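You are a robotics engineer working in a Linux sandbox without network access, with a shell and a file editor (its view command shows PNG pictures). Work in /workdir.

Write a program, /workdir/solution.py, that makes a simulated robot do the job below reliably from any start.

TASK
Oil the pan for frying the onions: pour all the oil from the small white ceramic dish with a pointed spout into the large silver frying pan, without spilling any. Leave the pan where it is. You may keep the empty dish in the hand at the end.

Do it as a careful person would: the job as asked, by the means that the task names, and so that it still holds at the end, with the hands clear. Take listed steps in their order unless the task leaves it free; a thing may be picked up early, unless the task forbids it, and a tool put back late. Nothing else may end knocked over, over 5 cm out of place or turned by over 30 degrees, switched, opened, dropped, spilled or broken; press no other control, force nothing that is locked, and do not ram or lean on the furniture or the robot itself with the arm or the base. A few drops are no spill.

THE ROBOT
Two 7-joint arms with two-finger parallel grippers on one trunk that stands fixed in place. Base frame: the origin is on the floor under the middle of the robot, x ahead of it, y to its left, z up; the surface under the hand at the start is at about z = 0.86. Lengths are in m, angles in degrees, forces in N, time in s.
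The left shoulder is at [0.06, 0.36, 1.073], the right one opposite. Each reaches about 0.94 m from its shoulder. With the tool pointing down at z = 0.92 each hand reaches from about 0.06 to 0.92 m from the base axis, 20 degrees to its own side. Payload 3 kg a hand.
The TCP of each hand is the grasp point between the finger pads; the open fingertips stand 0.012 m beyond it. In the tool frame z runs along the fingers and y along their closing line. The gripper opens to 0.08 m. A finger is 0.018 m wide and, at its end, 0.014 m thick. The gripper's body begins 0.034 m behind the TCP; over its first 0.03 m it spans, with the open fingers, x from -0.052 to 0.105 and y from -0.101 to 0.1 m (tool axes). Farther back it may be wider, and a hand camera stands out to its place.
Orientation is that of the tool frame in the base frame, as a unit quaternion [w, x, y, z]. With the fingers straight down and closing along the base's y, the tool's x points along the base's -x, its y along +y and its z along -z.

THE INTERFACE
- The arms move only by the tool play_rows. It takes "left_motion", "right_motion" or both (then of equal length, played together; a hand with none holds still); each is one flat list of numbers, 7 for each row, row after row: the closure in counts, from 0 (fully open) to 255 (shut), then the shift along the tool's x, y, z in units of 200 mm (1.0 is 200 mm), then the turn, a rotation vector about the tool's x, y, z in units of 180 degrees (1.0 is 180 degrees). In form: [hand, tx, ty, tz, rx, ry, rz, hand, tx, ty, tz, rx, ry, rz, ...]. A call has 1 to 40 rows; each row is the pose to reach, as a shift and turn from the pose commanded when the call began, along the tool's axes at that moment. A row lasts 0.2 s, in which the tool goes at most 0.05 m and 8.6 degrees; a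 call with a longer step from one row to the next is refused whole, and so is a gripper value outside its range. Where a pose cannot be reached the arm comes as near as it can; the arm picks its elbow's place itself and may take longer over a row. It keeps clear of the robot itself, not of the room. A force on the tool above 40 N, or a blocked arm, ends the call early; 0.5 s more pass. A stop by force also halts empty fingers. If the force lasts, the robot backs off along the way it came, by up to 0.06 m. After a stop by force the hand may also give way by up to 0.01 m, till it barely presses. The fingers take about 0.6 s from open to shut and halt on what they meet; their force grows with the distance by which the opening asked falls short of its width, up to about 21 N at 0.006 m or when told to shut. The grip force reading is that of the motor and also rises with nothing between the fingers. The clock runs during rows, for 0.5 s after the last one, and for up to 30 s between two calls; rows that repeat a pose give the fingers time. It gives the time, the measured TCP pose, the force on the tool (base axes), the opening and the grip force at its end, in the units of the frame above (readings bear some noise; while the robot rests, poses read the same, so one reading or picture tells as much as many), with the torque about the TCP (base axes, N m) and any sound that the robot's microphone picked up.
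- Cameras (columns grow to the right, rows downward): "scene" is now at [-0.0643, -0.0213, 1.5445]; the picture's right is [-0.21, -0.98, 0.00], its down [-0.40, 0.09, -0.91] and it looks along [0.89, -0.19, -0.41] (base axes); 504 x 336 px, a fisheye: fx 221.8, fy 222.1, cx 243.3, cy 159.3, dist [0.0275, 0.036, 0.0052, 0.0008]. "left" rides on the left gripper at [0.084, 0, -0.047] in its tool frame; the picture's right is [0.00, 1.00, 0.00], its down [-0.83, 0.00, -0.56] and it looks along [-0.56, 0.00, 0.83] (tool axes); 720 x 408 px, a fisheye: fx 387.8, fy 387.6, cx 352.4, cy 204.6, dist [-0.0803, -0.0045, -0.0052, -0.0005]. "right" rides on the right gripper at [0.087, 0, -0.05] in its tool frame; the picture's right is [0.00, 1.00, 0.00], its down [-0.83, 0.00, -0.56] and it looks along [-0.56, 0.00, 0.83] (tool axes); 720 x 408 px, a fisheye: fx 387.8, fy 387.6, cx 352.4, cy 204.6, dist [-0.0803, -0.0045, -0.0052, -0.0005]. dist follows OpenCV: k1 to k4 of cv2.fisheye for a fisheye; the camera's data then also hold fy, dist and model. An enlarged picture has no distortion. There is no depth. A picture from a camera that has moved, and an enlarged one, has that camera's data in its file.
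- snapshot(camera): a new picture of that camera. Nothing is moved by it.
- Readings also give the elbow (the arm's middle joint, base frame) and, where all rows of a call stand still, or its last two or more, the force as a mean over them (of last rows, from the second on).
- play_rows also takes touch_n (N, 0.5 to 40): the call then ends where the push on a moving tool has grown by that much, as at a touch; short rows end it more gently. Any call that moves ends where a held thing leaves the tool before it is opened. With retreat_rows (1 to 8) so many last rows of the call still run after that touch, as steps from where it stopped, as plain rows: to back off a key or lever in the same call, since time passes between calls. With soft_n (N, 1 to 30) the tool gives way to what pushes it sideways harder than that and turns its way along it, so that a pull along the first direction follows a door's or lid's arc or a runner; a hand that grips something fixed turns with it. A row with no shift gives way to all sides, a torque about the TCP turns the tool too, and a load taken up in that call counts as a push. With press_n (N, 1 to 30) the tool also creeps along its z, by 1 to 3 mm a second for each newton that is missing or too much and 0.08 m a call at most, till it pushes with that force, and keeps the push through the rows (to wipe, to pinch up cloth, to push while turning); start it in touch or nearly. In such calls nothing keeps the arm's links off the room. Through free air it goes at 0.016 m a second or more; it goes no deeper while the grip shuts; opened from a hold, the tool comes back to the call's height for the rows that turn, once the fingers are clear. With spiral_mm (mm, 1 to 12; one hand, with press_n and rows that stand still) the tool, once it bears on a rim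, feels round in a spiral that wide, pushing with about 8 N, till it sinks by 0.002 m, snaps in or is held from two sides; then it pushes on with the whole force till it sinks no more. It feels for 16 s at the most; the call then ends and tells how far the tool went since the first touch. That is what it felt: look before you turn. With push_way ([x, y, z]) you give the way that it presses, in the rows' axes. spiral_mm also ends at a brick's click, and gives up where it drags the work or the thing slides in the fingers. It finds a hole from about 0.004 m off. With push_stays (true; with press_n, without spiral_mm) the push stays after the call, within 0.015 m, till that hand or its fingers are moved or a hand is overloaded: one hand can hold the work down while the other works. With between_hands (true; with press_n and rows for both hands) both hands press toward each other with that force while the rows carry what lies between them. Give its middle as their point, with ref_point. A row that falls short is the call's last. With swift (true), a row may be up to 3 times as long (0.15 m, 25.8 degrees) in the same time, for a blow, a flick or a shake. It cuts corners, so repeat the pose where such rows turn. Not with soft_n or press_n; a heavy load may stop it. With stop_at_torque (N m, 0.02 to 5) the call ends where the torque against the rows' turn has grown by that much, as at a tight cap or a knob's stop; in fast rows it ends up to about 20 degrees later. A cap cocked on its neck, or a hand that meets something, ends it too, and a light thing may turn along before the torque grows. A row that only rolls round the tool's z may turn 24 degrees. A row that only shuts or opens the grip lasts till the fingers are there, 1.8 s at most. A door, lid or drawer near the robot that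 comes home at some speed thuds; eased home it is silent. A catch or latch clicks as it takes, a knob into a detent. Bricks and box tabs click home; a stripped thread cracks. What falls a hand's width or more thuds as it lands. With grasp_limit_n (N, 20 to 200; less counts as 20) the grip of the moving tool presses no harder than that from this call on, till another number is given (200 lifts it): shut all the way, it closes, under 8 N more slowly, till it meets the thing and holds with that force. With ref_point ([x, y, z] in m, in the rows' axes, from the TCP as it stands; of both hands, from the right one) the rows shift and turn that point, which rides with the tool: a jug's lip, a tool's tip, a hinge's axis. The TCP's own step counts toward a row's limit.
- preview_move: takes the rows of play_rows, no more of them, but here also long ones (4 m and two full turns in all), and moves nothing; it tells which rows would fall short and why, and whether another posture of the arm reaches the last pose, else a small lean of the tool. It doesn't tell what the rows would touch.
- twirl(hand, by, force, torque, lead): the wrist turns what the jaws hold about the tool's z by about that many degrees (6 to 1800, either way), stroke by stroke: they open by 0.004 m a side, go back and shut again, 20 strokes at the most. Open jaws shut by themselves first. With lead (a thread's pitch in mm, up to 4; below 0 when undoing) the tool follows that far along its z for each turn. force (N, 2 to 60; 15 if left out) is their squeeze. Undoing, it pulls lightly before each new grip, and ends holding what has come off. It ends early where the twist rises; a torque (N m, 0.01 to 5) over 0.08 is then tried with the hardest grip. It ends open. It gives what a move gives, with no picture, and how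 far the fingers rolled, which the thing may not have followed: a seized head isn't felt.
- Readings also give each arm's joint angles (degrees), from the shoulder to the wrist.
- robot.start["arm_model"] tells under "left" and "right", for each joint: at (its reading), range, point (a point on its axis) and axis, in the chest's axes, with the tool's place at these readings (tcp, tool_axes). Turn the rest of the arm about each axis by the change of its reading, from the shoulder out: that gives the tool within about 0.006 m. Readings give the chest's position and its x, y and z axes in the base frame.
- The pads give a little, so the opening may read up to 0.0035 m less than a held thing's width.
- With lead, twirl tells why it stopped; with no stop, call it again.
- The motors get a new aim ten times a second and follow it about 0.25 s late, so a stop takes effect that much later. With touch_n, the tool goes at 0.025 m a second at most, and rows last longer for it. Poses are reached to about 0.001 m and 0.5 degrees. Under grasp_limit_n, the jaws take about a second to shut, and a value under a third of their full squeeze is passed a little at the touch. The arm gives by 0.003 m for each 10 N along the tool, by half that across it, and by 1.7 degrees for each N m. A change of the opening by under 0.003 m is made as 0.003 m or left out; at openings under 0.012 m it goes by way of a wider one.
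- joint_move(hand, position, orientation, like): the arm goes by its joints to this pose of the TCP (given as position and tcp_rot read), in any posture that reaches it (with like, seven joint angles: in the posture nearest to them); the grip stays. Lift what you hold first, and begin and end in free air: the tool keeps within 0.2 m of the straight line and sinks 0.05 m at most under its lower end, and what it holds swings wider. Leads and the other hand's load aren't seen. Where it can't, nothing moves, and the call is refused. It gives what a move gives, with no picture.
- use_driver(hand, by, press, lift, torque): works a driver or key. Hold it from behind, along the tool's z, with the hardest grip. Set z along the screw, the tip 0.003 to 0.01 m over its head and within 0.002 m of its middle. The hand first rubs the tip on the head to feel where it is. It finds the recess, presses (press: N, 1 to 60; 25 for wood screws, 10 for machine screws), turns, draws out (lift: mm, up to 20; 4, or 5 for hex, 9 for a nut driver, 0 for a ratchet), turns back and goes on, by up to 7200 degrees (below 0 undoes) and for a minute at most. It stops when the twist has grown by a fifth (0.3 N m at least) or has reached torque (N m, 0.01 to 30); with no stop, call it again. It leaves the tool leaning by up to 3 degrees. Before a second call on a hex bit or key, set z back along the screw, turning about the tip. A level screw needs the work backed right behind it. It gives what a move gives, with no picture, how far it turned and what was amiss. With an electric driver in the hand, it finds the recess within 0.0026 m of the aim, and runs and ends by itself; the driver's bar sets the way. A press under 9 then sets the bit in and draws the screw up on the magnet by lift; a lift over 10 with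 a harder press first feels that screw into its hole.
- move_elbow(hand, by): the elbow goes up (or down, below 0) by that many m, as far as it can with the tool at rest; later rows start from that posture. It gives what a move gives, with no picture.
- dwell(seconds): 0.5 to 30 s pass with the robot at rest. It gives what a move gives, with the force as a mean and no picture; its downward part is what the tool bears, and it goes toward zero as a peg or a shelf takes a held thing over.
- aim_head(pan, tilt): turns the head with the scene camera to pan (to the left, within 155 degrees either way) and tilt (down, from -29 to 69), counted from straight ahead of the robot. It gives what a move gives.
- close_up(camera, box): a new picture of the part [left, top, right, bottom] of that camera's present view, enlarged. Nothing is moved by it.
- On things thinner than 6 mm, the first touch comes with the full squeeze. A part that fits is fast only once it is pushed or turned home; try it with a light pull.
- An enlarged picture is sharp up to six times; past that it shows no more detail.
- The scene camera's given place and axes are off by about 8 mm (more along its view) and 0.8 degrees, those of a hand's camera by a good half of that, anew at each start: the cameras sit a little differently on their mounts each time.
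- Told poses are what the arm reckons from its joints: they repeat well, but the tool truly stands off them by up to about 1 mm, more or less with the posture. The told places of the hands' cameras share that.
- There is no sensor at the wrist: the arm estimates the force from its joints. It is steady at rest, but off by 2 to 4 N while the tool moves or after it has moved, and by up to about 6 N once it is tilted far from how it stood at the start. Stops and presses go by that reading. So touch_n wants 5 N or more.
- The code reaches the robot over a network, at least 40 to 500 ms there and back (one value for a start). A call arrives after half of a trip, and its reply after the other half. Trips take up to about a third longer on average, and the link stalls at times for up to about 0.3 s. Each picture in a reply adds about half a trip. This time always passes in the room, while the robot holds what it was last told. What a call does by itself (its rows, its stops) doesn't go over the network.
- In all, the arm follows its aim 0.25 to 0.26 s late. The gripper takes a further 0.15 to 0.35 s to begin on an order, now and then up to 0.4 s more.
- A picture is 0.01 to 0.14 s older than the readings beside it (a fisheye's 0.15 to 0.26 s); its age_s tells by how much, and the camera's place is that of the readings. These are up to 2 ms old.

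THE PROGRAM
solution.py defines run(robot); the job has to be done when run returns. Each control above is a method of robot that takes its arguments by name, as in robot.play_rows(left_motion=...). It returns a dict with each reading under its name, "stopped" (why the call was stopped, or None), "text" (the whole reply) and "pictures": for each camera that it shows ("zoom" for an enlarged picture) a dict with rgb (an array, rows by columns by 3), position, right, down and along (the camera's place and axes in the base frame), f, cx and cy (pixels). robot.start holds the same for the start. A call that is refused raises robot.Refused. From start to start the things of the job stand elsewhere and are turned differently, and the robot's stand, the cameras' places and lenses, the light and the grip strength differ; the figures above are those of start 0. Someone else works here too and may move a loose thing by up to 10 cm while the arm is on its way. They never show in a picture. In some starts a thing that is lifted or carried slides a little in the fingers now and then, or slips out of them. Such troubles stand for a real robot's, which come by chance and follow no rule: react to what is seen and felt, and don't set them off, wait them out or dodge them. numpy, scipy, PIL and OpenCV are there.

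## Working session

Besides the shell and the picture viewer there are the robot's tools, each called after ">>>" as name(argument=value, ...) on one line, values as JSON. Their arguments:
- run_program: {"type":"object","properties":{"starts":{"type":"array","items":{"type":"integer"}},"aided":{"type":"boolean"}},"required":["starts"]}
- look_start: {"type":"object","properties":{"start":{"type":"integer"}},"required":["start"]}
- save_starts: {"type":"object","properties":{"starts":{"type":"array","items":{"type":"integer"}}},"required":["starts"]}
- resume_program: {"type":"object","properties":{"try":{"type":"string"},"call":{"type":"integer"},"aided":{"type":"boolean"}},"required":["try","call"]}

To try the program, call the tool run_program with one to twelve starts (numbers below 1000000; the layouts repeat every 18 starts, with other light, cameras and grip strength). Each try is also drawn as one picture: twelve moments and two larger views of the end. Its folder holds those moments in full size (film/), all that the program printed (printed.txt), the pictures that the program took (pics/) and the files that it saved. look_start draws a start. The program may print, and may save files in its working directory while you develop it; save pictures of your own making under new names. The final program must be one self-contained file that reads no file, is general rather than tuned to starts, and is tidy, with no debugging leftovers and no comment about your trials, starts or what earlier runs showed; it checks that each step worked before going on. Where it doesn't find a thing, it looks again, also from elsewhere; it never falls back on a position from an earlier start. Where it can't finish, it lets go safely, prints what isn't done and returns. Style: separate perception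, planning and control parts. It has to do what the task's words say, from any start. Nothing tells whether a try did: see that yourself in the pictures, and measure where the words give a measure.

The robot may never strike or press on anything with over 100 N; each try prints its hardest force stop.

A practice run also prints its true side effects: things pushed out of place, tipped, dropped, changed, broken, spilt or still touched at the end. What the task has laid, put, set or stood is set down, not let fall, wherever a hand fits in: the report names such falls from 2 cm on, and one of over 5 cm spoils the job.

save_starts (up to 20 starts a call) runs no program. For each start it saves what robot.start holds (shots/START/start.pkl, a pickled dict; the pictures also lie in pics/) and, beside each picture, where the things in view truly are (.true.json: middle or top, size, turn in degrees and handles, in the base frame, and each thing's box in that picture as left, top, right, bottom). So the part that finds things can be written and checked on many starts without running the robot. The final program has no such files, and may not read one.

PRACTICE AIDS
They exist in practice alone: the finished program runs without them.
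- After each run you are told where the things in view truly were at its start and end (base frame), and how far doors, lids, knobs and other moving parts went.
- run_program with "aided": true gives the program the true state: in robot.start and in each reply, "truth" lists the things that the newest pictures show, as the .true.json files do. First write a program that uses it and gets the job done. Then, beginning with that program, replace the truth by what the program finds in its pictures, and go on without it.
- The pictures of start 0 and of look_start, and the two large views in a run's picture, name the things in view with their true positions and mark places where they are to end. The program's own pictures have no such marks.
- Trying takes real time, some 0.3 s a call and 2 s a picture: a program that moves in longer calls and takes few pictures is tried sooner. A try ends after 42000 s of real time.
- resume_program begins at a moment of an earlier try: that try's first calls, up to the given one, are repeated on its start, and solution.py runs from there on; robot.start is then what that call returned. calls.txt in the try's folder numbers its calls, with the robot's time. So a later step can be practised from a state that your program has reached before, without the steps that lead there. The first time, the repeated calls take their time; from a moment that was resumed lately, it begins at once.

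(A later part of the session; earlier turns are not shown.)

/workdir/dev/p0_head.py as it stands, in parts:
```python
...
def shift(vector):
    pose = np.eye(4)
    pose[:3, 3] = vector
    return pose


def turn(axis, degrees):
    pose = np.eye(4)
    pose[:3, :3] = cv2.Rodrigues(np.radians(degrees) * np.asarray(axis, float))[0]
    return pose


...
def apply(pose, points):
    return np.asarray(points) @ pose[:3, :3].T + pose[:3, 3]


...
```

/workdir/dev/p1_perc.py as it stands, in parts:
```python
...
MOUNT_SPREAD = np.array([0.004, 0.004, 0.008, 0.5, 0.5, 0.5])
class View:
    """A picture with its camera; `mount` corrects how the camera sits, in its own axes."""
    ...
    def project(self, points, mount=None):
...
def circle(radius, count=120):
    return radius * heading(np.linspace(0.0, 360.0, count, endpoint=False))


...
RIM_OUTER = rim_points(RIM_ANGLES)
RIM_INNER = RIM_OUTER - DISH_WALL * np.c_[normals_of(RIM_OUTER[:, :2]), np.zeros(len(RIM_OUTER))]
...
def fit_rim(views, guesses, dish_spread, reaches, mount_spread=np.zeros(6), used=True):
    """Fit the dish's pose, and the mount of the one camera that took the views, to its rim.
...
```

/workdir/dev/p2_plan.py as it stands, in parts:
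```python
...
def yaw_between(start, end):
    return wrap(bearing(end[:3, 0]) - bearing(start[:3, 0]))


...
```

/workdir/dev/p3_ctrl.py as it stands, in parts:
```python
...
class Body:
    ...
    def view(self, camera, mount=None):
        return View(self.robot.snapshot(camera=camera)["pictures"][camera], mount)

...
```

```bash
cd /workdir && cat dev/p3_ctrl.py dev/dbg.py build.sh; ls runs shots
```

```text
# ----------------------------------------------------------------------------------------
# Control
# ----------------------------------------------------------------------------------------

HAND, WATCHER = "left", "right"
AJAR, SHUT = 160, 255                # closures: 0.03 m open, and fully shut
WALL_OPENING = (0.0015, 0.008)       # what the gripper reads with the dish's wall in it
WELL_SEEN = 0.5                      # the share of the rim that has to lie on edges
WATCHER_REST = shift([0.38, -0.45, 1.18]) @ TOOL_DOWN
HEAD_AIMS = ((0.0, 40.0), (-25.0, 40.0), (25.0, 40.0))
SEARCH_PLACES = ((0.0, 0.0), (0.0, -0.22), (0.0, 0.22), (0.12, 0.0))  # from before the shoulder
ATTEMPTS = 6
DRAIN_ROWS = 14


class Halt(Exception):
    """The job can't go on; the message says why."""


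    """The dish stands free again, or has moved, and has to be found and taken anew."""


class Body:
    """The robot's controls, in terms of poses, with its newest readings."""

    def __init__(self, robot):
        self.robot = robot
        self.readings = robot.start
        self.closures = {HAND: 0, WATCHER: 0}

    def tool(self, hand):
        w, x, y, z = self.readings[f"{hand}_tcp_rot"]
        pose = shift(self.readings[f"{hand}_position"])
        pose[:3, :3] = Rotation.from_quat([x, y, z, w]).as_matrix()
        return pose

    def joints(self, hand):
        return np.array(self.readings[f"{hand}_joint angles"])

    def opening(self, hand):
        return self.readings[f"{hand}_grip_width"]

    def view(self, camera, mount=None):
        return View(self.robot.snapshot(camera=camera)["pictures"][camera], mount)

    def rows(self, hand, path):
        back = np.linalg.inv(self.tool(hand))
        steps = [back @ pose for pose in path]
        return [float(number) for step in steps for number in
                (self.closures[hand], *step[:3, 3] / 0.2, *rotation_vector(step) / 180.0)]

    def play(self, hand, path, closure=None, **options):
        """Follow the tool poses, a row each; tells whether the tool came to the last one."""
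        if closure is not None:
            self.closures[hand] = closure
        path = short_steps(self.tool(hand), path)
        for first in range(0, len(path), 40):
            part = path[first:first + 40]
            self.readings = self.robot.play_rows(
                **{f"{hand}_motion": self.rows(hand, part)}, **options)
            distance, angle = difference(self.tool(hand), part[-1])
            if self.readings["stopped"] or distance > 0.004 or angle > 2.0:
                return False
        return True

    def go(self, hand, pose, closure=None, step=0.04, **options):
        return self.play(hand, glide(self.tool(hand), pose, step=step), closure, **options)

    def grip(self, hand, closure):
        self.play(hand, [self.tool(hand)] * 4, closure)


class Job:
    def __init__(self, robot):
        self.body = Body(robot)
        self.arm = Kinematics(robot.start, HAND)
        self.scene = None
        self.mount = np.zeros(6)  # of the working hand's camera
        self.grasp = None         # the tool's pose in the dish's frame, while it is held
        self.home = None          # where the dish stood
        self.pan_seen = None      # where the watching camera last saw the pan
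        self.poured = False

    def do(self):
        self.find_pan()
        for _ in range(ATTEMPTS):
            try:
                self.pick(self.find_dish())
                self.pour(self.bring())
                return
            except Again as reason:
                print(f"Starting again: {reason}.")
                self.withdraw()
        raise Halt("the dish could not be taken and kept in the hand")

    # Finding things

    def find_pan(self):
        body = self.body
        if not body.go(WATCHER, WATCHER_REST):
            raise Halt("the right arm could not make way")
        for pan, tilt in HEAD_AIMS:
            body.readings = body.robot.aim_head(pan=pan, tilt=tilt)
            overview = body.view("scene")
            middle = spot_pan(overview, 0.6 * heading(pan), 0.45)
            if middle is None:
                middle = spot_pan(body.view(WATCHER), 0.6 * heading(pan), 0.45)
            if middle is None:
                continue
            body.go(WATCHER, looking_at(middle, 92.0, 57.0, 0.55))
            side_view = body.view(WATCHER)
            self.pan_seen = spot_pan(side_view, middle, 0.15)
            if self.pan_seen is not None:
                agree = np.linalg.norm(self.pan_seen - middle) < 0.04
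                middle = (middle + self.pan_seen) / 2 if agree else self.pan_seen
                views = [overview, side_view] if agree else [side_view]
                self.scene = Scene(Pan(middle, handle_bearing(views, middle)))
                return
        raise Halt("the pan was not found")

    def pan_has_moved(self):
        """Look at the pan again, and follow it if someone has shifted it."""
        for camera in (WATCHER, "scene", HAND):
            view = self.body.view(camera, self.mount if camera == HAND else None)
            seen = spot_pan(view, self.scene.pan.middle, 0.16)
            if seen is None:
                continue
            before = self.pan_seen if camera == WATCHER else self.scene.pan.middle
            change = seen - before
            if np.linalg.norm(change) < (0.012 if camera == WATCHER else 0.03):
                return False
            self.pan_seen = self.pan_seen + change
            middle = self.scene.pan.middle + change
            self.scene.pan = Pan(middle, handle_bearing([view, self.body.view("scene")], middle))
            return True
        raise Halt("the pan is no longer to be seen")

    def find_dish(self):
        ahead = np.array([self.arm.shoulder[0] + 0.47, self.arm.shoulder[1], WORKTOP_Z])
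        for offset in SEARCH_PLACES[:1] + SEARCH_PLACES * 2:
            place = ahead + [*offset, 0.0]
            self.aim_camera(looking_at(place, 0.0, 15.0, 0.42))
            survey = self.body.view(HAND, self.mount)
            for guess in spot_dishes(survey, place, 0.33)[:2]:
                dish = self.look_closely(survey, guess)
                if dish is not None:
                    self.scene.bowls = [
                        bowl for bowl in spot_bowls(survey, dish[:3, 3], 0.35)
                        if np.linalg.norm((bowl.middle - dish[:3, 3])[:2]) > bowl.radius + 0.02]
                    return dish
        raise Halt("the dish with oil was not found standing on the worktop")

    def aim_camera(self, pose):
        """Take the empty hand to a viewpoint, turning the way that unwinds its wrist."""
        path = plan_move(self.arm, self.body.joints(HAND), self.body.tool(HAND), pose, self.scene)
        if path:
            self.body.play(HAND, path, 0)

    def look_closely(self, survey, guess):
        """The dish's exact pose, or None if it isn't the dish or moves meanwhile."""
        views, guesses = [survey], [guess]
        for way, distance in ((50.0, 0.24), (-50.0, 0.19)):
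            self.aim_camera(looking_at(guess[:3, 3], way, 28.0, distance))
            views.append(self.body.view(HAND, self.mount))
            found = spot_dishes(views[-1], guess[:3, 3], 0.03, (0.94, 1.0, 1.06))
            if not found or difference(found[0], guess)[0] > 0.03:
                return None
            guesses.append(found[0])
        dish, mount, support = measure_dish(views, guesses)
        if support < WELL_SEEN or np.any(np.abs(mount) > 4 * MOUNT_SPREAD):
            return None
        self.mount = mount
        return dish

    # Taking the dish

    def pick(self, dish):
        body = self.body
        options = plan_grasps(self.arm, body.joints(HAND), body.tool(HAND), dish, self.scene)
        if not options:
            raise Halt("the hand has no way to take the dish and pour from it")
        grasp, approach = options[0]
        if not body.play(HAND, approach, AJAR):
            raise Again("the hand did not get over the dish")
        for back in (LAST_LOOK, 0.0):
            dish = self.confirm(dish)
            if not body.go(HAND, dish @ grasp @ shift(-back * Z), step=0.015):
                raise Again("the fingers did not get round the dish's wall")
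        dish = self.confirm(dish)
        body.grip(HAND, SHUT)
        if not WALL_OPENING[0] < body.opening(HAND) < WALL_OPENING[1]:
            raise Again("the fingers did not close on the dish's wall")
        self.home = dish
        self.grasp = np.linalg.inv(dish) @ body.tool(HAND)

    def confirm(self, dish):
        seen, support = check_dish(self.body.view(HAND, self.mount), dish)
        if support < WELL_SEEN or difference(seen, dish)[0] > 0.005:
            raise Again("the dish is no longer where it was")
        return seen

    # Holding the dish

    def held(self):
        return self.body.tool(HAND) @ np.linalg.inv(self.grasp)

    def move_dish(self, poses):
        """Lead the held dish through the poses, and see how it sits in the fingers then."""
        arrived = self.body.play(HAND, [pose @ self.grasp for pose in poses])
        if self.body.opening(HAND) < WALL_OPENING[0]:
            self.grasp = None
            raise Again("the dish slipped out of the fingers")
        view = self.body.view(HAND, self.mount)
        dish, support = track_in_hand(view, self.held(), self.grasp)
        distance, angle = difference(dish, self.held())
        if support > WELL_SEEN and (distance > 0.002 or angle > 2.5):
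            self.grasp = np.linalg.inv(dish) @ self.body.tool(HAND)
        return arrived, view

    def carry(self, poses):
        arrived, view = self.move_dish(glide(self.held(), poses[0], step=0.012) + poses[1:])
        if not arrived:
            raise Halt("the arm was stopped with the dish in its hand")
        return view

    def plan(self):
        transport = plan_transport(
            self.arm, self.body.joints(HAND), self.held(), self.grasp, self.scene)
        if transport is None:
            raise Halt("the arm has no way to pour into the pan")
        return transport

    def bring(self):
        """Take the dish over the pan; gives the spot to pour on."""
        self.pan_has_moved()
        transport = self.plan()
        self.carry(transport.turning or transport.carrying[:1])
        if self.grasp[2, 3] > -GRASP_DEPTH + 0.005:
            self.set_down()
            raise Again("the dish slid in the fingers and was set down for a better grip")
        for _ in range(ATTEMPTS):
            transport = self.plan()
            self.carry(transport.turning + transport.carrying)
            if not self.pan_has_moved():
                return transport.spot
        raise Halt("the pan does not stay in place")

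    def pour(self, spot):
        full = oil_tint(self.body.view(HAND, self.mount), self.held())
        for _ in range(3):
            path = pour_path(self.held(), spot, self.grasp, self.scene)
            self.move_dish(path + path[-1:] * DRAIN_ROWS)
            drained = tilt_of(self.held()) > POUR_TILT - 8.0
            if drained:
                break
        _, view = self.move_dish(righting_path(self.held(), self.grasp, self.scene))
        empty = oil_tint(view, self.held())
        print("tint", full, empty)
        if not drained:
            raise Halt("the dish could not be tipped far enough, so oil may be left in it")
        self.poured = True

    # Letting go

    def set_down(self):
        """Stand the held dish where it was taken from, and open the fingers."""
        body = self.body
        if tilt_of(self.held()) > 20.0:
            self.move_dish(righting_path(self.held(), self.grasp, self.scene))
        self.carry(plan_return(self.arm, body.joints(HAND), self.held(), self.home, self.grasp,
                               self.scene))
        place = standing(self.home[:3, 3], bearing(self.held()[:3, 0]))
        body.go(HAND, place @ self.grasp, step=0.005, touch_n=6.0)
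        body.grip(HAND, AJAR)
        self.grasp = None

    def withdraw(self):
        """Open the empty hand and take it straight up, clear of everything."""
        body = self.body
        if body.closures[HAND] == SHUT:
            body.grip(HAND, AJAR)
        tool = body.tool(HAND)
        rise = WORKTOP_Z + 0.18 - apply(tool, np.vstack([HAND_POINTS, [0.0, 0.0, 0.0]]))[:, 2].min()
        if rise > 0.0:
            body.go(HAND, shift(rise * Z) @ tool, step=0.025)

    def let_go(self):
        if self.grasp is not None:
            self.set_down()
        self.withdraw()


def run(robot):
    job = Job(robot)
    try:
        job.do()
        print("Done: the oil is in the pan, and the empty dish is in the left hand.")
    except (Halt, robot.Refused) as reason:
        print(f"Not done: the oil has not all been poured into the pan, because {reason}.")
        try:
            job.let_go()
        except (Halt, Again, robot.Refused) as trouble:
            print(f"The dish could not be put back: {trouble}.")


# ---- development wrapper ----
import pickle as _pk
np.set_printoptions(precision=3,suppress=True,linewidth=200)
_LOG=[]; _T={}
def _say(*a): print(*a,file=_F,flush=True)
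class _Spy:
    def __init__(s,r): s.r=r; s.start=r.start; s.Refused=r.Refused; s.n=0
    def __getattr__(s,name):
        def call(**kw):
            rep=getattr(s.r,name)(**kw); s.n+=1; _T['n']=s.n
            for t in rep.get('truth',[]) or []: _T[t['name']]=t
            if name=='play_rows':
                h='left' if 'left_motion' in kw else 'right'
                _say(f"#{s.n} t={rep['t']} {h} rows={len(kw[h+'_motion'])//7} p={rep[h+'_position']} w={rep[h+'_grip_width']} q={np.round(rep[h+'_joint angles']).astype(int)} {rep['stopped'] or ''}",[l for l in rep['text'].split('\n') if ':' not in l or 'sound' in l or 'heard' in l] or '')
            elif name=='preview_move': _say(rep)
            return rep
        return call
def _err(d):
    t=_T.get('oil dish')
    if not t: return ''
    c=apply(d,[0.005,0,-0.02]); return f"err {(c-t['centre'])*1e3} yaw {wrap(bearing(d[:,0])-t['yaw']):.0f} tilt {tilt_of(d):.0f}/{t['tilt']}"
def _wrap(name,show):
    f=globals()[name]
    def g(*a,**k):
        r=f(*a,**k); _say('   ',name,show(r,a))
        def strip(x): return ('view',x.picture,x.mount) if isinstance(x,View) else [strip(y) for y in x] if isinstance(x,list) else x
        if name in('measure_dish','check_dish','track_in_hand','oil_tint','spot_dishes','spot_pan','spot_bowls'): _LOG.append((name,_T.get('n'),[strip(x) for x in a],r if name!='spot_bowls' else None,dict(_T)))
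        return r
    globals()[name]=g
_wrap('measure_dish',lambda r,a:f"{r[0][:3,3]} {bearing(r[0][:,0]):.0f} sup {r[2]:.2f} mount {r[1][:3]*1e3} {r[1][3:]} {_err(r[0])}")
_wrap('check_dish',lambda r,a:f"sup {r[1]:.2f} moved {np.array(difference(r[0],a[1]))*[1e3,1]} {_err(r[0])}")
_wrap('track_in_hand',lambda r,a:f"sup {r[1]:.2f} moved {np.array(difference(r[0],a[1]))*[1e3,1]} depth {-(np.linalg.inv(r[0])@a[1]@a[2])[2,3]*1e3:.1f} tilt {tilt_of(r[0]):.0f} {_err(r[0])}")
_wrap('spot_dishes',lambda r,a:[(d[:2,3],round(bearing(d[:,0]))) for d in r])
_wrap('spot_pan',lambda r,a:r)
_wrap('handle_bearing',lambda r,a:r)
_wrap('oil_tint',lambda r,a:r)
_wrap('spot_bowls',lambda r,a:' '.join(f'{b.middle[:2]}/{b.radius:.3f}' for b in r))
_wrap('plan_grasps',lambda r,a:[round(bearing(o[0][:,3])) for o in r])
_run=run
def run(robot):
    global _F
    _F=open('dbg.txt','w')
    try: _run(_Spy(robot))
    finally: _pk.dump(_LOG,open('log.pkl','wb'))
#!/bin/sh
cd /workdir
cat dev/p0_head.py dev/p1_perc.py dev/p2_plan.py dev/p3_ctrl.py > solution.py
[ "$1" = dbg ] && cat dev/dbg.py >> solution.py
python3 -m py_compile solution.py
runs:
002_start0
003_start0
004_start18
004_start36
004_start54
005_start36
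006_start36
007_start36
008_start36
009_start36
010_start36
011_start1
011_start7

shots:
0
1
10
11
12
13
14
15
16
17
2
3
4
5
6
7
8
9
```

```bash
cd /workdir && ls runs/011_start1 runs/011_start1/pics runs/011_start1/film; cat runs/011_start1/dbg.txt; cat runs/011_start7/dbg.txt; cat dev/mont.py
```

```text
runs/011_start1:
calls.txt
dbg.txt
film
film.png
log.pkl
pics
printed.txt
solution.py

runs/011_start1/film:
00_0s.png
01_5s.png
02_5s.png
03_11s.png
04_20s.png
05_25s.png
06_25s.png
07_31s.png
08_40s.png
09_49s.png
10_49s.png
11_54s.png

runs/011_start1/pics:
000_left.json
000_left.png
000_right.json
000_right.png
000_scene.json
000_scene.png
003_scene.json
003_scene.png
005_right.json
005_right.png
008_left.json
008_left.png
010_left.json
010_left.png
013_left.json
013_left.png
015_left.json
015_left.png
018_left.json
018_left.png
020_left.json
020_left.png
023_right.json
023_right.png
025_left.json
025_left.png
028_left.json
028_left.png
029_right.json
029_right.png
030_left.json
030_left.png
033_left.json
033_left.png
035_left.json
035_left.png
#1 t=3.4 right rows=14 p=[0.3806, -0.4501, 1.1799] w=0.08 q=[ 18 -46 -24 140 -17  84   3]  
    spot_pan [ 0.536 -0.136  0.921]
#4 t=8.9 right rows=16 p=[0.5479, -0.5017, 1.2096] w=0.08 q=[ 70 -37 -73 104 -12  89 -90]  
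    spot_pan [ 0.524 -0.148  0.921]
    handle_bearing 52.0
#6 t=11.2 left rows=6 p=[0.4848, 0.3592, 1.1941] w=0.08 q=[  1 -12  -1 111   0 100   0]  
    spot_dishes [(array([0.454, 0.452]), -126), (array([0.702, 0.158]), -36)]
#8 t=14.9 left rows=10 p=[0.4319, 0.4268, 1.0559] w=0.08 q=[-10 -26  -2 146   3  65  37]  
    spot_dishes [(array([0.454, 0.45 ]), -126)]
#10 t=19.6 left rows=17 p=[0.4471, 0.4603, 1.0118] w=0.08 q=[  3 -20 -15 148 -13  55 -54]  
    spot_dishes [(array([0.458, 0.446]), -132)]
    measure_dish [0.458 0.448 0.9  ] -131 sup 0.71 mount [-2.     0.079  3.333] [-0.078  0.028  0.123] err [0.304 1.003 0.255] yaw -0 tilt 0/0
    spot_bowls [0.661 0.441]/0.060 [0.691 0.606]/0.084
    plan_grasps [-90, 90, -105]
#12 t=24.6 left rows=15 p=[0.4275, 0.4949, 0.9815] w=0.03 q=[  24  -26  -49  151   -7   51 -150]  
    check_dish sup 0.75 moved [1.099 0.289] err [-0.452  1.746  0.086] yaw -0 tilt 0/0
#14 t=26.9 left rows=7 p=[0.4273, 0.4816, 0.9253] w=0.03 q=[  30  -18  -55  155   -1   40 -155]  
    check_dish sup 0.76 moved [3.875 1.643] err [-1.798 -1.919 -0.285] yaw 2 tilt 0/0
#16 t=29.0 left rows=6 p=[0.4263, 0.4692, 0.8936] w=0.03 q=[  36  -12  -59  157    7   33 -158]  
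    check_dish sup 0.77 moved [0.48 0.02] err [-1.573 -2.284 -0.074] yaw 1 tilt 0/0
#18 t=31.4 left rows=4 p=[0.4264, 0.4692, 0.8941] w=0.0043 q=[  36  -13  -59  157    7   33 -158]  
    spot_pan [ 0.524 -0.148  0.921]
#20 t=33.6 left rows=6 p=[0.4263, 0.4689, 0.9239] w=0.0043 q=[  29  -19  -53  157   -1   38 -152]  
    track_in_hand sup 0.43 moved [2.147 4.837] depth 6.6 tilt 1 err [ 0.563 -2.059  1.12 ] yaw 11 tilt 1/1
#22 t=40.5 left rows=28 p=[0.5561, -0.0798, 0.9735] w=0.0042 q=[  64   25  -28  105   32   50 -129]  
    track_in_hand sup 0.73 moved [ 0.991 11.602] depth 6.5 tilt 1 err [ 1.984 -2.1    0.003] yaw 18 tilt 1/1
    spot_pan [ 0.524 -0.148  0.921]
    oil_tint 0.08694577
#26 t=48.9 left rows=34 p=[0.5007, -0.1193, 0.9856] w=0.0042 q=[116  68 -68  98 -29  63 -78]  
    track_in_hand sup 0.76 moved [1.81 1.97] depth 5.8 tilt 100 err [ 1.396 -0.594 -0.864] yaw -51 tilt 100/100
#28 t=53.4 left rows=17 p=[0.5484, -0.0727, 0.9938] w=0.0042 q=[  69   23  -34  105   34   54 -130]  
    track_in_hand sup 0.69 moved [1.131 1.803] depth 6.2 tilt 0 err [ 0.478 -2.212  0.097] yaw 16 tilt 0/1
    oil_tint 0.07061026
#1 t=3.2 right rows=13 p=[0.3798, -0.4497, 1.1794] w=0.08 q=[ 12 -45 -20 140 -14  83  -1]  
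    spot_pan [ 0.616 -0.236  0.921]
#4 t=8.8 right rows=16 p=[0.6292, -0.6011, 1.2104] w=0.08 q=[ 104  -36 -109   72  -11   99 -102]  
    spot_pan [ 0.624 -0.248  0.921]
    handle_bearing 51.0
#6 t=11.0 left rows=6 p=[0.4851, 0.36, 1.1937] w=0.08 q=[  4 -11  -4 111  -1 100   1]  
    spot_dishes [(array([0.538, 0.408]), 66), (array([0.692, 0.564]), -6), (array([0.69 , 0.152]), 138)]
#8 t=14.7 left rows=10 p=[0.517, 0.3822, 1.0562] w=0.08 q=[ -2 -12  -3 134   4  62  44]  
    spot_dishes [(array([0.538, 0.404]), 66)]
#10 t=19.3 left rows=17 p=[0.5312, 0.4166, 1.0119] w=0.08 q=[  3  -6  -8 134  -7  56 -51]  
    spot_dishes [(array([0.54 , 0.412]), 66)]
    measure_dish [0.54  0.407 0.9  ] 65 sup 0.61 mount [0.765 2.647 3.371] [-0.093  0.024  0.008] err [ 0.445  0.449 -0.23 ] yaw -1 tilt 0/0
    spot_bowls [0.737 0.343]/0.056 [0.737 0.757]/0.076
    plan_grasps [-105, -120]
#12 t=28.0 left rows=17 p=[0.572, 0.3593, 0.9803] w=0.0298 q=[  3   2   1 130 -19  53  66]  
    check_dish sup 0.73 moved [1.991 0.617] err [ 0.547  2.456 -0.255] yaw -0 tilt 0/0
#14 t=30.3 left rows=7 p=[0.5715, 0.3774, 0.9248] w=0.0298 q=[  2   8  -1 132 -20  44  66]  
    check_dish sup 0.58 moved [3.512 1.369] err [ 1.067  5.881 -0.984] yaw 1 tilt 0/0
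#16 t=32.4 left rows=6 p=[0.5704, 0.3891, 0.8932] w=0.0298 q=[  2  12  -2 133 -22  41  68]  
    check_dish sup 0.81 moved [0.632 0.631] err [ 1.311  6.195 -0.484] yaw 1 tilt 0/0
#18 t=34.5 left rows=4 p=[0.5706, 0.389, 0.8937] w=0.0042 q=[  2  12  -2 132 -22  41  69]  
    spot_pan [ 0.626 -0.248  0.921]
#20 t=37.3 left rows=6 p=[0.5707, 0.3895, 0.9239] w=0.0042 q=[  2   8  -2 132 -21  44  67]  
    track_in_hand sup 0.71 moved [ 2.135 11.759] depth 4.9 tilt 4 err [-0.816  2.389  0.199] yaw -4 tilt 4/4
#22 t=46.2 left rows=36 p=[0.6441, -0.179, 0.9708] w=0.0038 q=[  15   60   46   58  -24   68 -102]  
    track_in_hand sup 0.78 moved [3.782 9.924] depth 1.4 tilt 9 err [-2.491 -3.573 -1.259] yaw -6 tilt 9/8
    spot_pan [ 0.626 -0.248  0.921]
    oil_tint 0.08380728
#26 t=55.0 left rows=36 p=[0.5923, -0.2126, 1.0062] w=0.0038 q=[  62   51    0   75 -100   86  -56]  
    track_in_hand sup 0.85 moved [1.309 3.772] depth 2.8 tilt 102 err [ 2.679 -1.084 -2.787] yaw 11 tilt 102/102
#28 t=59.5 left rows=17 p=[0.6549, -0.1812, 0.9983] w=0.0038 q=[  20   56   39   54  -24   69 -107]  
    track_in_hand sup 0.86 moved [0.424 3.581] depth 2.6 tilt 0 err [-2.672 -3.631 -0.236] yaw -7 tilt 0/0
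    oil_tint 0.016671695
import sys,pickle
from PIL import Image
out,cols,sc=sys.argv[1],int(sys.argv[2]),float(sys.argv[3]); ims=[]
for f in sys.argv[4:]:
    if f.endswith('.pkl'):
        r=pickle.load(open(f,'rb')); ims.append(Image.fromarray(list(r['pictures'].values())[0]['rgb']))
    else: ims.append(Image.open(f).convert('RGB'))
w=max(i.size[0] for i in ims); h=max(i.size[1] for i in ims)
im=Image.new('RGB',(w*cols,h*((len(ims)+cols-1)//cols)))
for i,x in enumerate(ims): im.paste(x,((i%cols)*w,(i//cols)*h))
im.resize((int(im.size[0]*sc),int(im.size[1]*sc)),Image.LANCZOS).save(out)
```

```bash
cd /workdir && python3 dev/mont.py /tmp/m1.png 3 0.9 runs/011_start1/pics/{008,010,013,015,018,020,025,028,033}_left.png
```

```text
(no output)
```

View /tmp/m1.png

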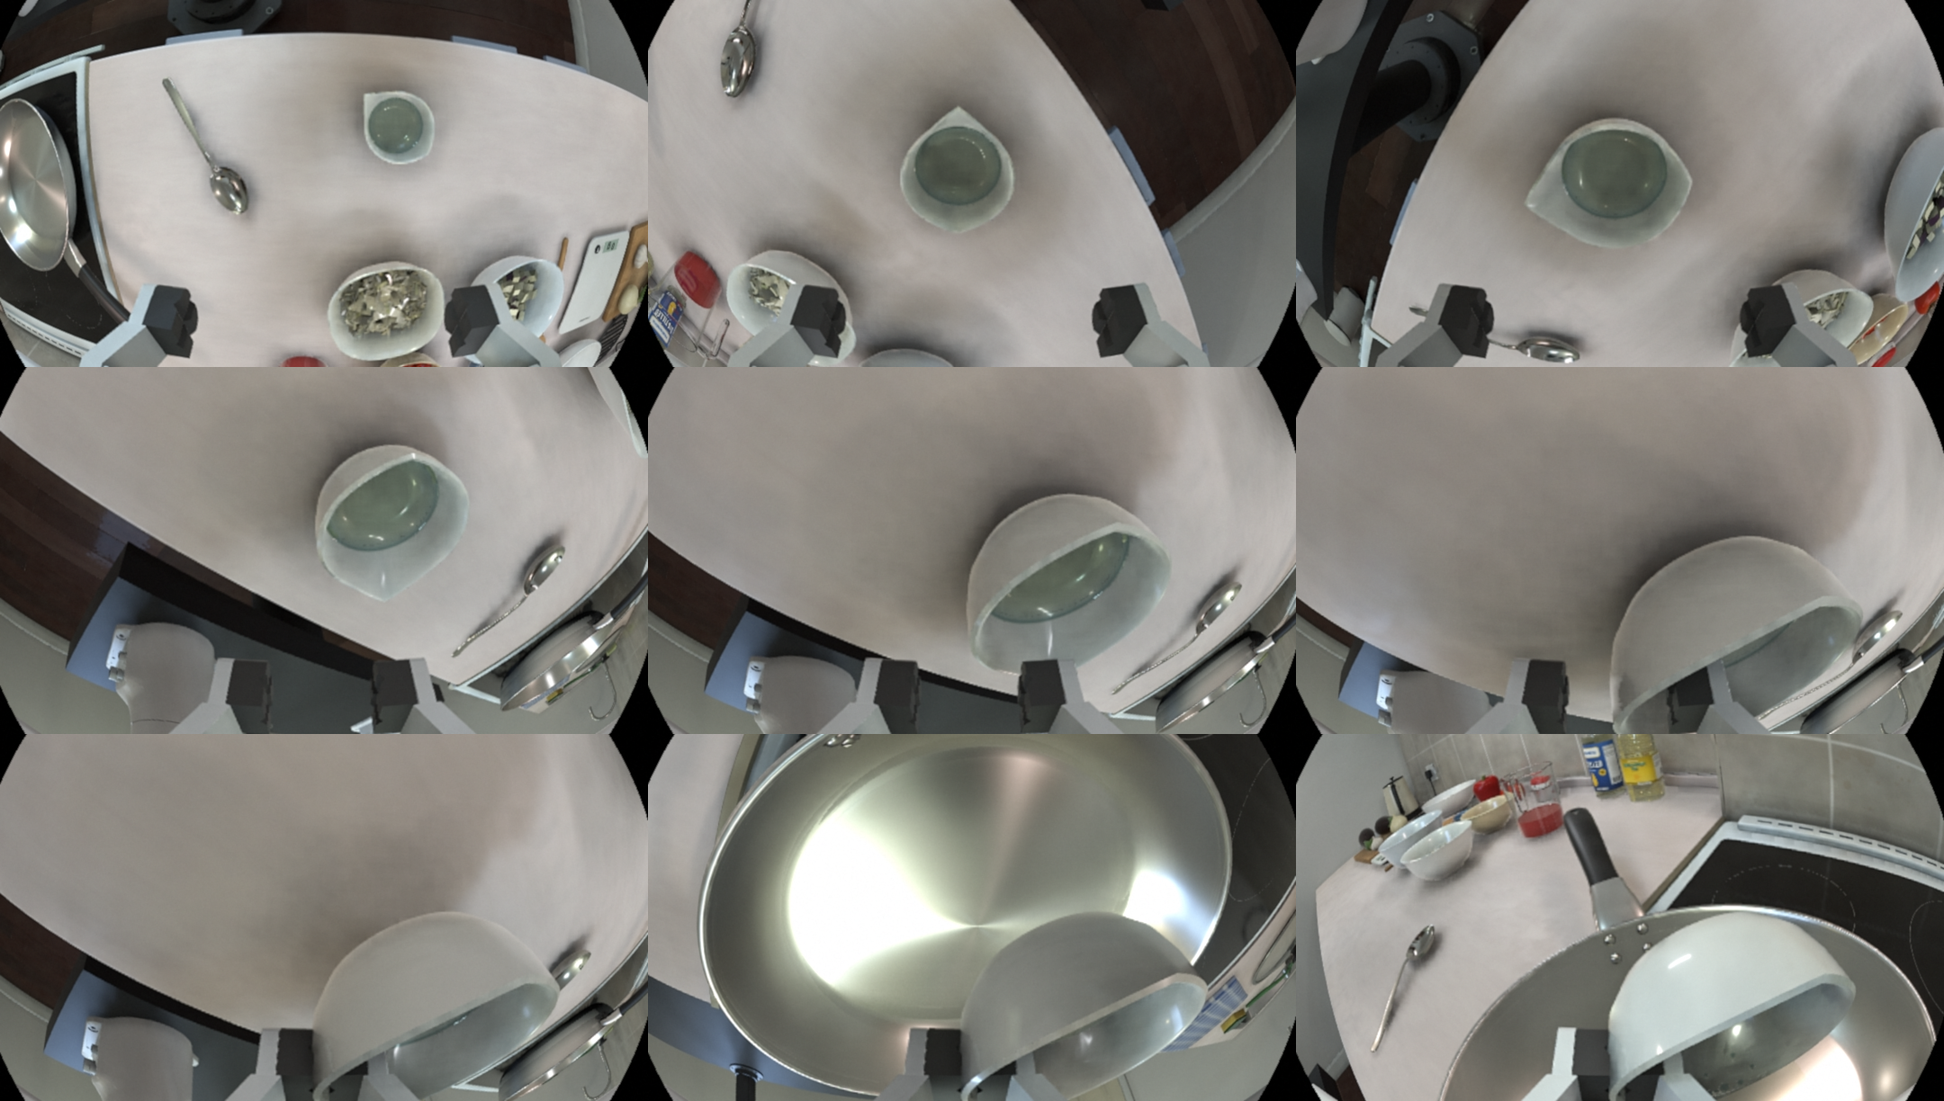

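View /workdir/runs/011_start1/film.png

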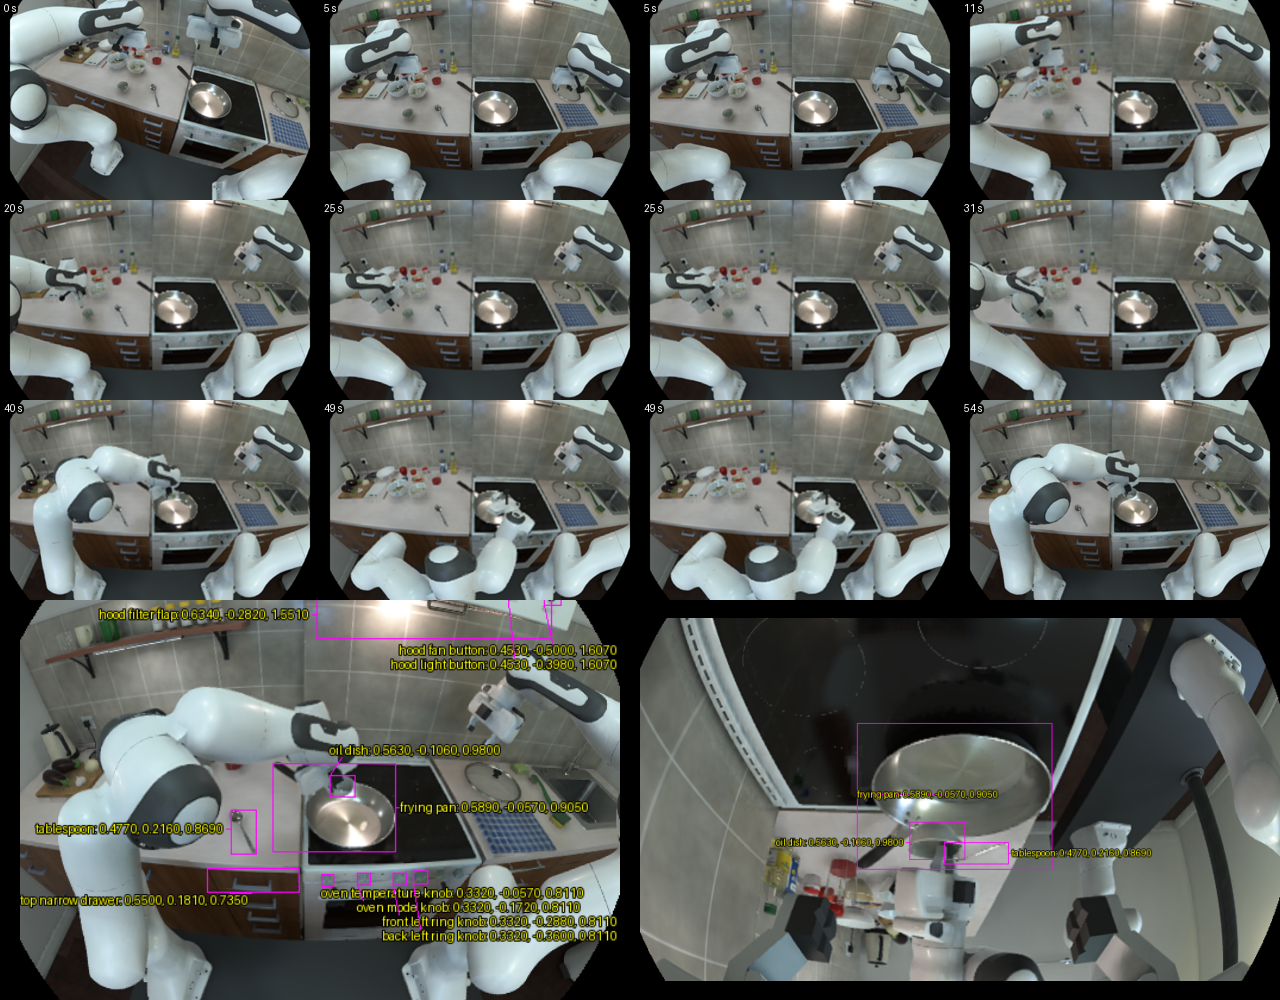

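```bash
cd /workdir && cat > dev/lib.py <<'E'
import pickle,sys,numpy as np,cv2
from PIL import Image
exec(open('/workdir/dev/p0_head.py').read()+open('/workdir/dev/p1_perc.py').read()+open('/workdir/dev/p2_plan.py').read())
np.set_printoptions(precision=2,suppress=True,linewidth=200)
def un(x): return View(x[1],x[2]) if isinstance(x,tuple) and len(x)==3 and isinstance(x[0],str) else [un(y) for y in x] if isinstance(x,list) else x
def load(run): return [(n,c,[un(x) for x in a],r,T) for n,c,a,r,T in pickle.load(open(f'/workdir/runs/{run}/log.pkl','rb'))]
def true_dish(T):
    t=T['oil dish']; return shift(t['centre'])@turn(Z,t['yaw'])@shift([-0.005,0,0.02])
def draw(view,dish,mount=None,s=2,crop=True,extra=None):
    im=cv2.resize(np.asarray(view.picture['rgb']).astype(np.uint8),None,fx=s,fy=s,interpolation=cv2.INTER_CUBIC)
    for o,c in ((RIM_OUTER,(255,0,0)),(RIM_INNER,(0,0,255))):
        p=(view.project(apply(dish,o),mount)+0.5)*s-0.5
        for q in p: cv2.circle(im,tuple(int(v*8) for v in q),8,c,-1,shift=3)
    if extra is not None:
        for q in (view.project(apply(dish,extra),mount)+0.5)*s-0.5: cv2.circle(im,tuple(int(v*8) for v in q),8,(0,200,0),-1,shift=3)
    if crop:
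        c=p.mean(0); r=np.ptp(p,axis=0).max()*0.65
        M=np.array([[600/(2*r),0,300-c[0]*600/(2*r)],[0,600/(2*r),300-c[1]*600/(2*r)]])
        im=cv2.warpAffine(im,M,(600,600))
    return im
def sheet(ims,cols,out):
    while len(ims)%cols: ims=ims+[ims[0]*0]
    Image.fromarray(np.vstack([np.hstack(ims[i:i+cols]) for i in range(0,len(ims),cols)])).save(out)
E
cat > dev/t_cal.py <<'E'
from lib import *
for run in sys.argv[1:]:
    L=load(run)
    m=[e for e in L if e[0]=='measure_dish'][0]; cs=[e for e in L if e[0]=='check_dish']
    views=m[2][0]+[c[2][0] for c in cs]
    print([round(v.picture['age_s'],2) for v in views], views[0].picture['f'])
    T=true_dish(m[4]); print('true',T[:3,3],m[4]['oil dish'])
    for v in views: v.mount=m[3][1]
    guesses=[fit_rim([v],[m[3][0]],[0.01,0.01,0.01,0.01,0.01,6],(8,6,4))[0] for v in views]
    for sub in ([0,1,2],[0,1,2,3],[0,1,2,3,4],[0,1,2,3,4,5]):
      for k in (1,3):
        d,mo,sup=fit_rim([views[i] for i in sub],[guesses[i] for i in sub],[0.01,0.01,0.01,0.01,0.01,6],(6,4,3,3),MOUNT_SPREAD*k)
        print(sub,k,(d-T)[:3,3]*1e3,round(yaw_between(T,d),1),mo[:3]*1e3,mo[3:],np.array(sup))
    sheet([draw(v,d,mo) for v in views],3,f'/tmp/cal_{run}.png')
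E
cd dev && python3 t_cal.py 011_start1 011_start7
```

```text
[0.2, 0.18, 0.21, 0.21, 0.2, 0.21] 387.8
true [0.46 0.45 0.9 ] {'name': 'oil dish', 'centre': [0.454, 0.443, 0.88], 'size': [0.098, 0.08, 0.041], 'yaw': -131.0, 'tilt': 0, 'foot_top_z': [0.86, 0.901]}
[0, 1, 2] 1 [ 0.12  1.23 -0.04] -0.1 [-2.1   0.3   4.23] [0.01 0.11 0.09] [0.74 1.   0.78]
[0, 1, 2] 3 [0.01 1.42 1.78] 0.0 [-1.83  2.57  2.82] [0.34 0.09 0.21] [0.75 1.   0.82]
[0, 1, 2, 3] 1 [-0.05  1.42 -0.3 ] 0.1 [-1.88 -0.25  3.83] [-0.08  0.12  0.1 ] [0.74 0.99 0.77 0.74]
[0, 1, 2, 3] 3 [-0.12  1.5  -0.42] 0.1 [-2.21 -0.32  4.07] [-0.09  0.21  0.02] [0.75 0.99 0.78 0.75]
[0, 1, 2, 3, 4] 1 [-0.    1.08  2.95] 1.3 [-2.61 -0.13 -1.15] [-0.45  0.21 -0.37] [0.54 0.99 0.56 0.44 0.73]
[0, 1, 2, 3, 4] 3 [-0.03  1.16  1.79] 1.5 [-3.29 -1.1  -0.18] [-0.59  0.38 -0.61] [0.54 0.97 0.6  0.45 0.77]
[0, 1, 2, 3, 4, 5] 1 [0.07 1.28 2.33] 1.2 [-2.85 -0.79 -0.02] [-0.52  0.29 -0.32] [0.55 0.98 0.6  0.41 0.7  0.67]
[0, 1, 2, 3, 4, 5] 3 [0.09 1.26 1.66] 1.2 [-3.18 -1.27  0.49] [-0.58  0.37 -0.48] [0.59 0.98 0.61 0.44 0.72 0.72]
[0.19, 0.21, 0.21, 0.18, 0.2, 0.18] 387.8
true [0.54 0.41 0.9 ] {'name': 'oil dish', 'centre': [0.542, 0.411, 0.88], 'size': [0.098, 0.08, 0.041], 'yaw': 66.0, 'tilt': 0, 'foot_top_z': [0.86, 0.901]}
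[0, 1, 2] 1 [ 0.41  0.33 -0.54] -0.4 [0.81 2.32 3.53] [-0.12 -0.    0.03] [0.62 0.87 0.85]
[0, 1, 2] 3 [ 0.45  0.3  -2.12] -0.3 [0.89 1.18 4.86] [-0.21 -0.03  0.23] [0.62 0.87 0.84]
[0, 1, 2, 3] 1 [0.36 0.29 3.57] 0.1 [ 0.17  4.25 -0.24] [-0.08  0.14 -0.16] [0.57 0.87 0.84 0.8 ]
[0, 1, 2, 3] 3 [0.37 0.28 4.01] -0.0 [ 0.19  4.8  -0.7 ] [-0.02  0.13 -0.25] [0.57 0.87 0.84 0.78]
[0, 1, 2, 3, 4] 1 [0.31 0.16 4.14] 0.2 [ 0.05  4.97 -1.05] [ 0.04  0.14 -0.09] [0.57 0.86 0.83 0.76 0.87]
[0, 1, 2, 3, 4] 3 [0.34 0.13 4.58] 0.2 [ 0.07  5.38 -1.43] [ 0.08  0.14 -0.13] [0.57 0.87 0.83 0.76 0.87]
[0, 1, 2, 3, 4, 5] 1 [0.34 0.2  3.4 ] 0.2 [ 0.12  4.18 -0.13] [-0.07  0.13 -0.14] [0.57 0.86 0.84 0.85 0.82 0.75]
[0, 1, 2, 3, 4, 5] 3 [0.36 0.21 3.51] 0.2 [ 0.09  4.31 -0.2 ] [-0.06  0.15 -0.17] [0.57 0.87 0.84 0.84 0.85 0.73]
```

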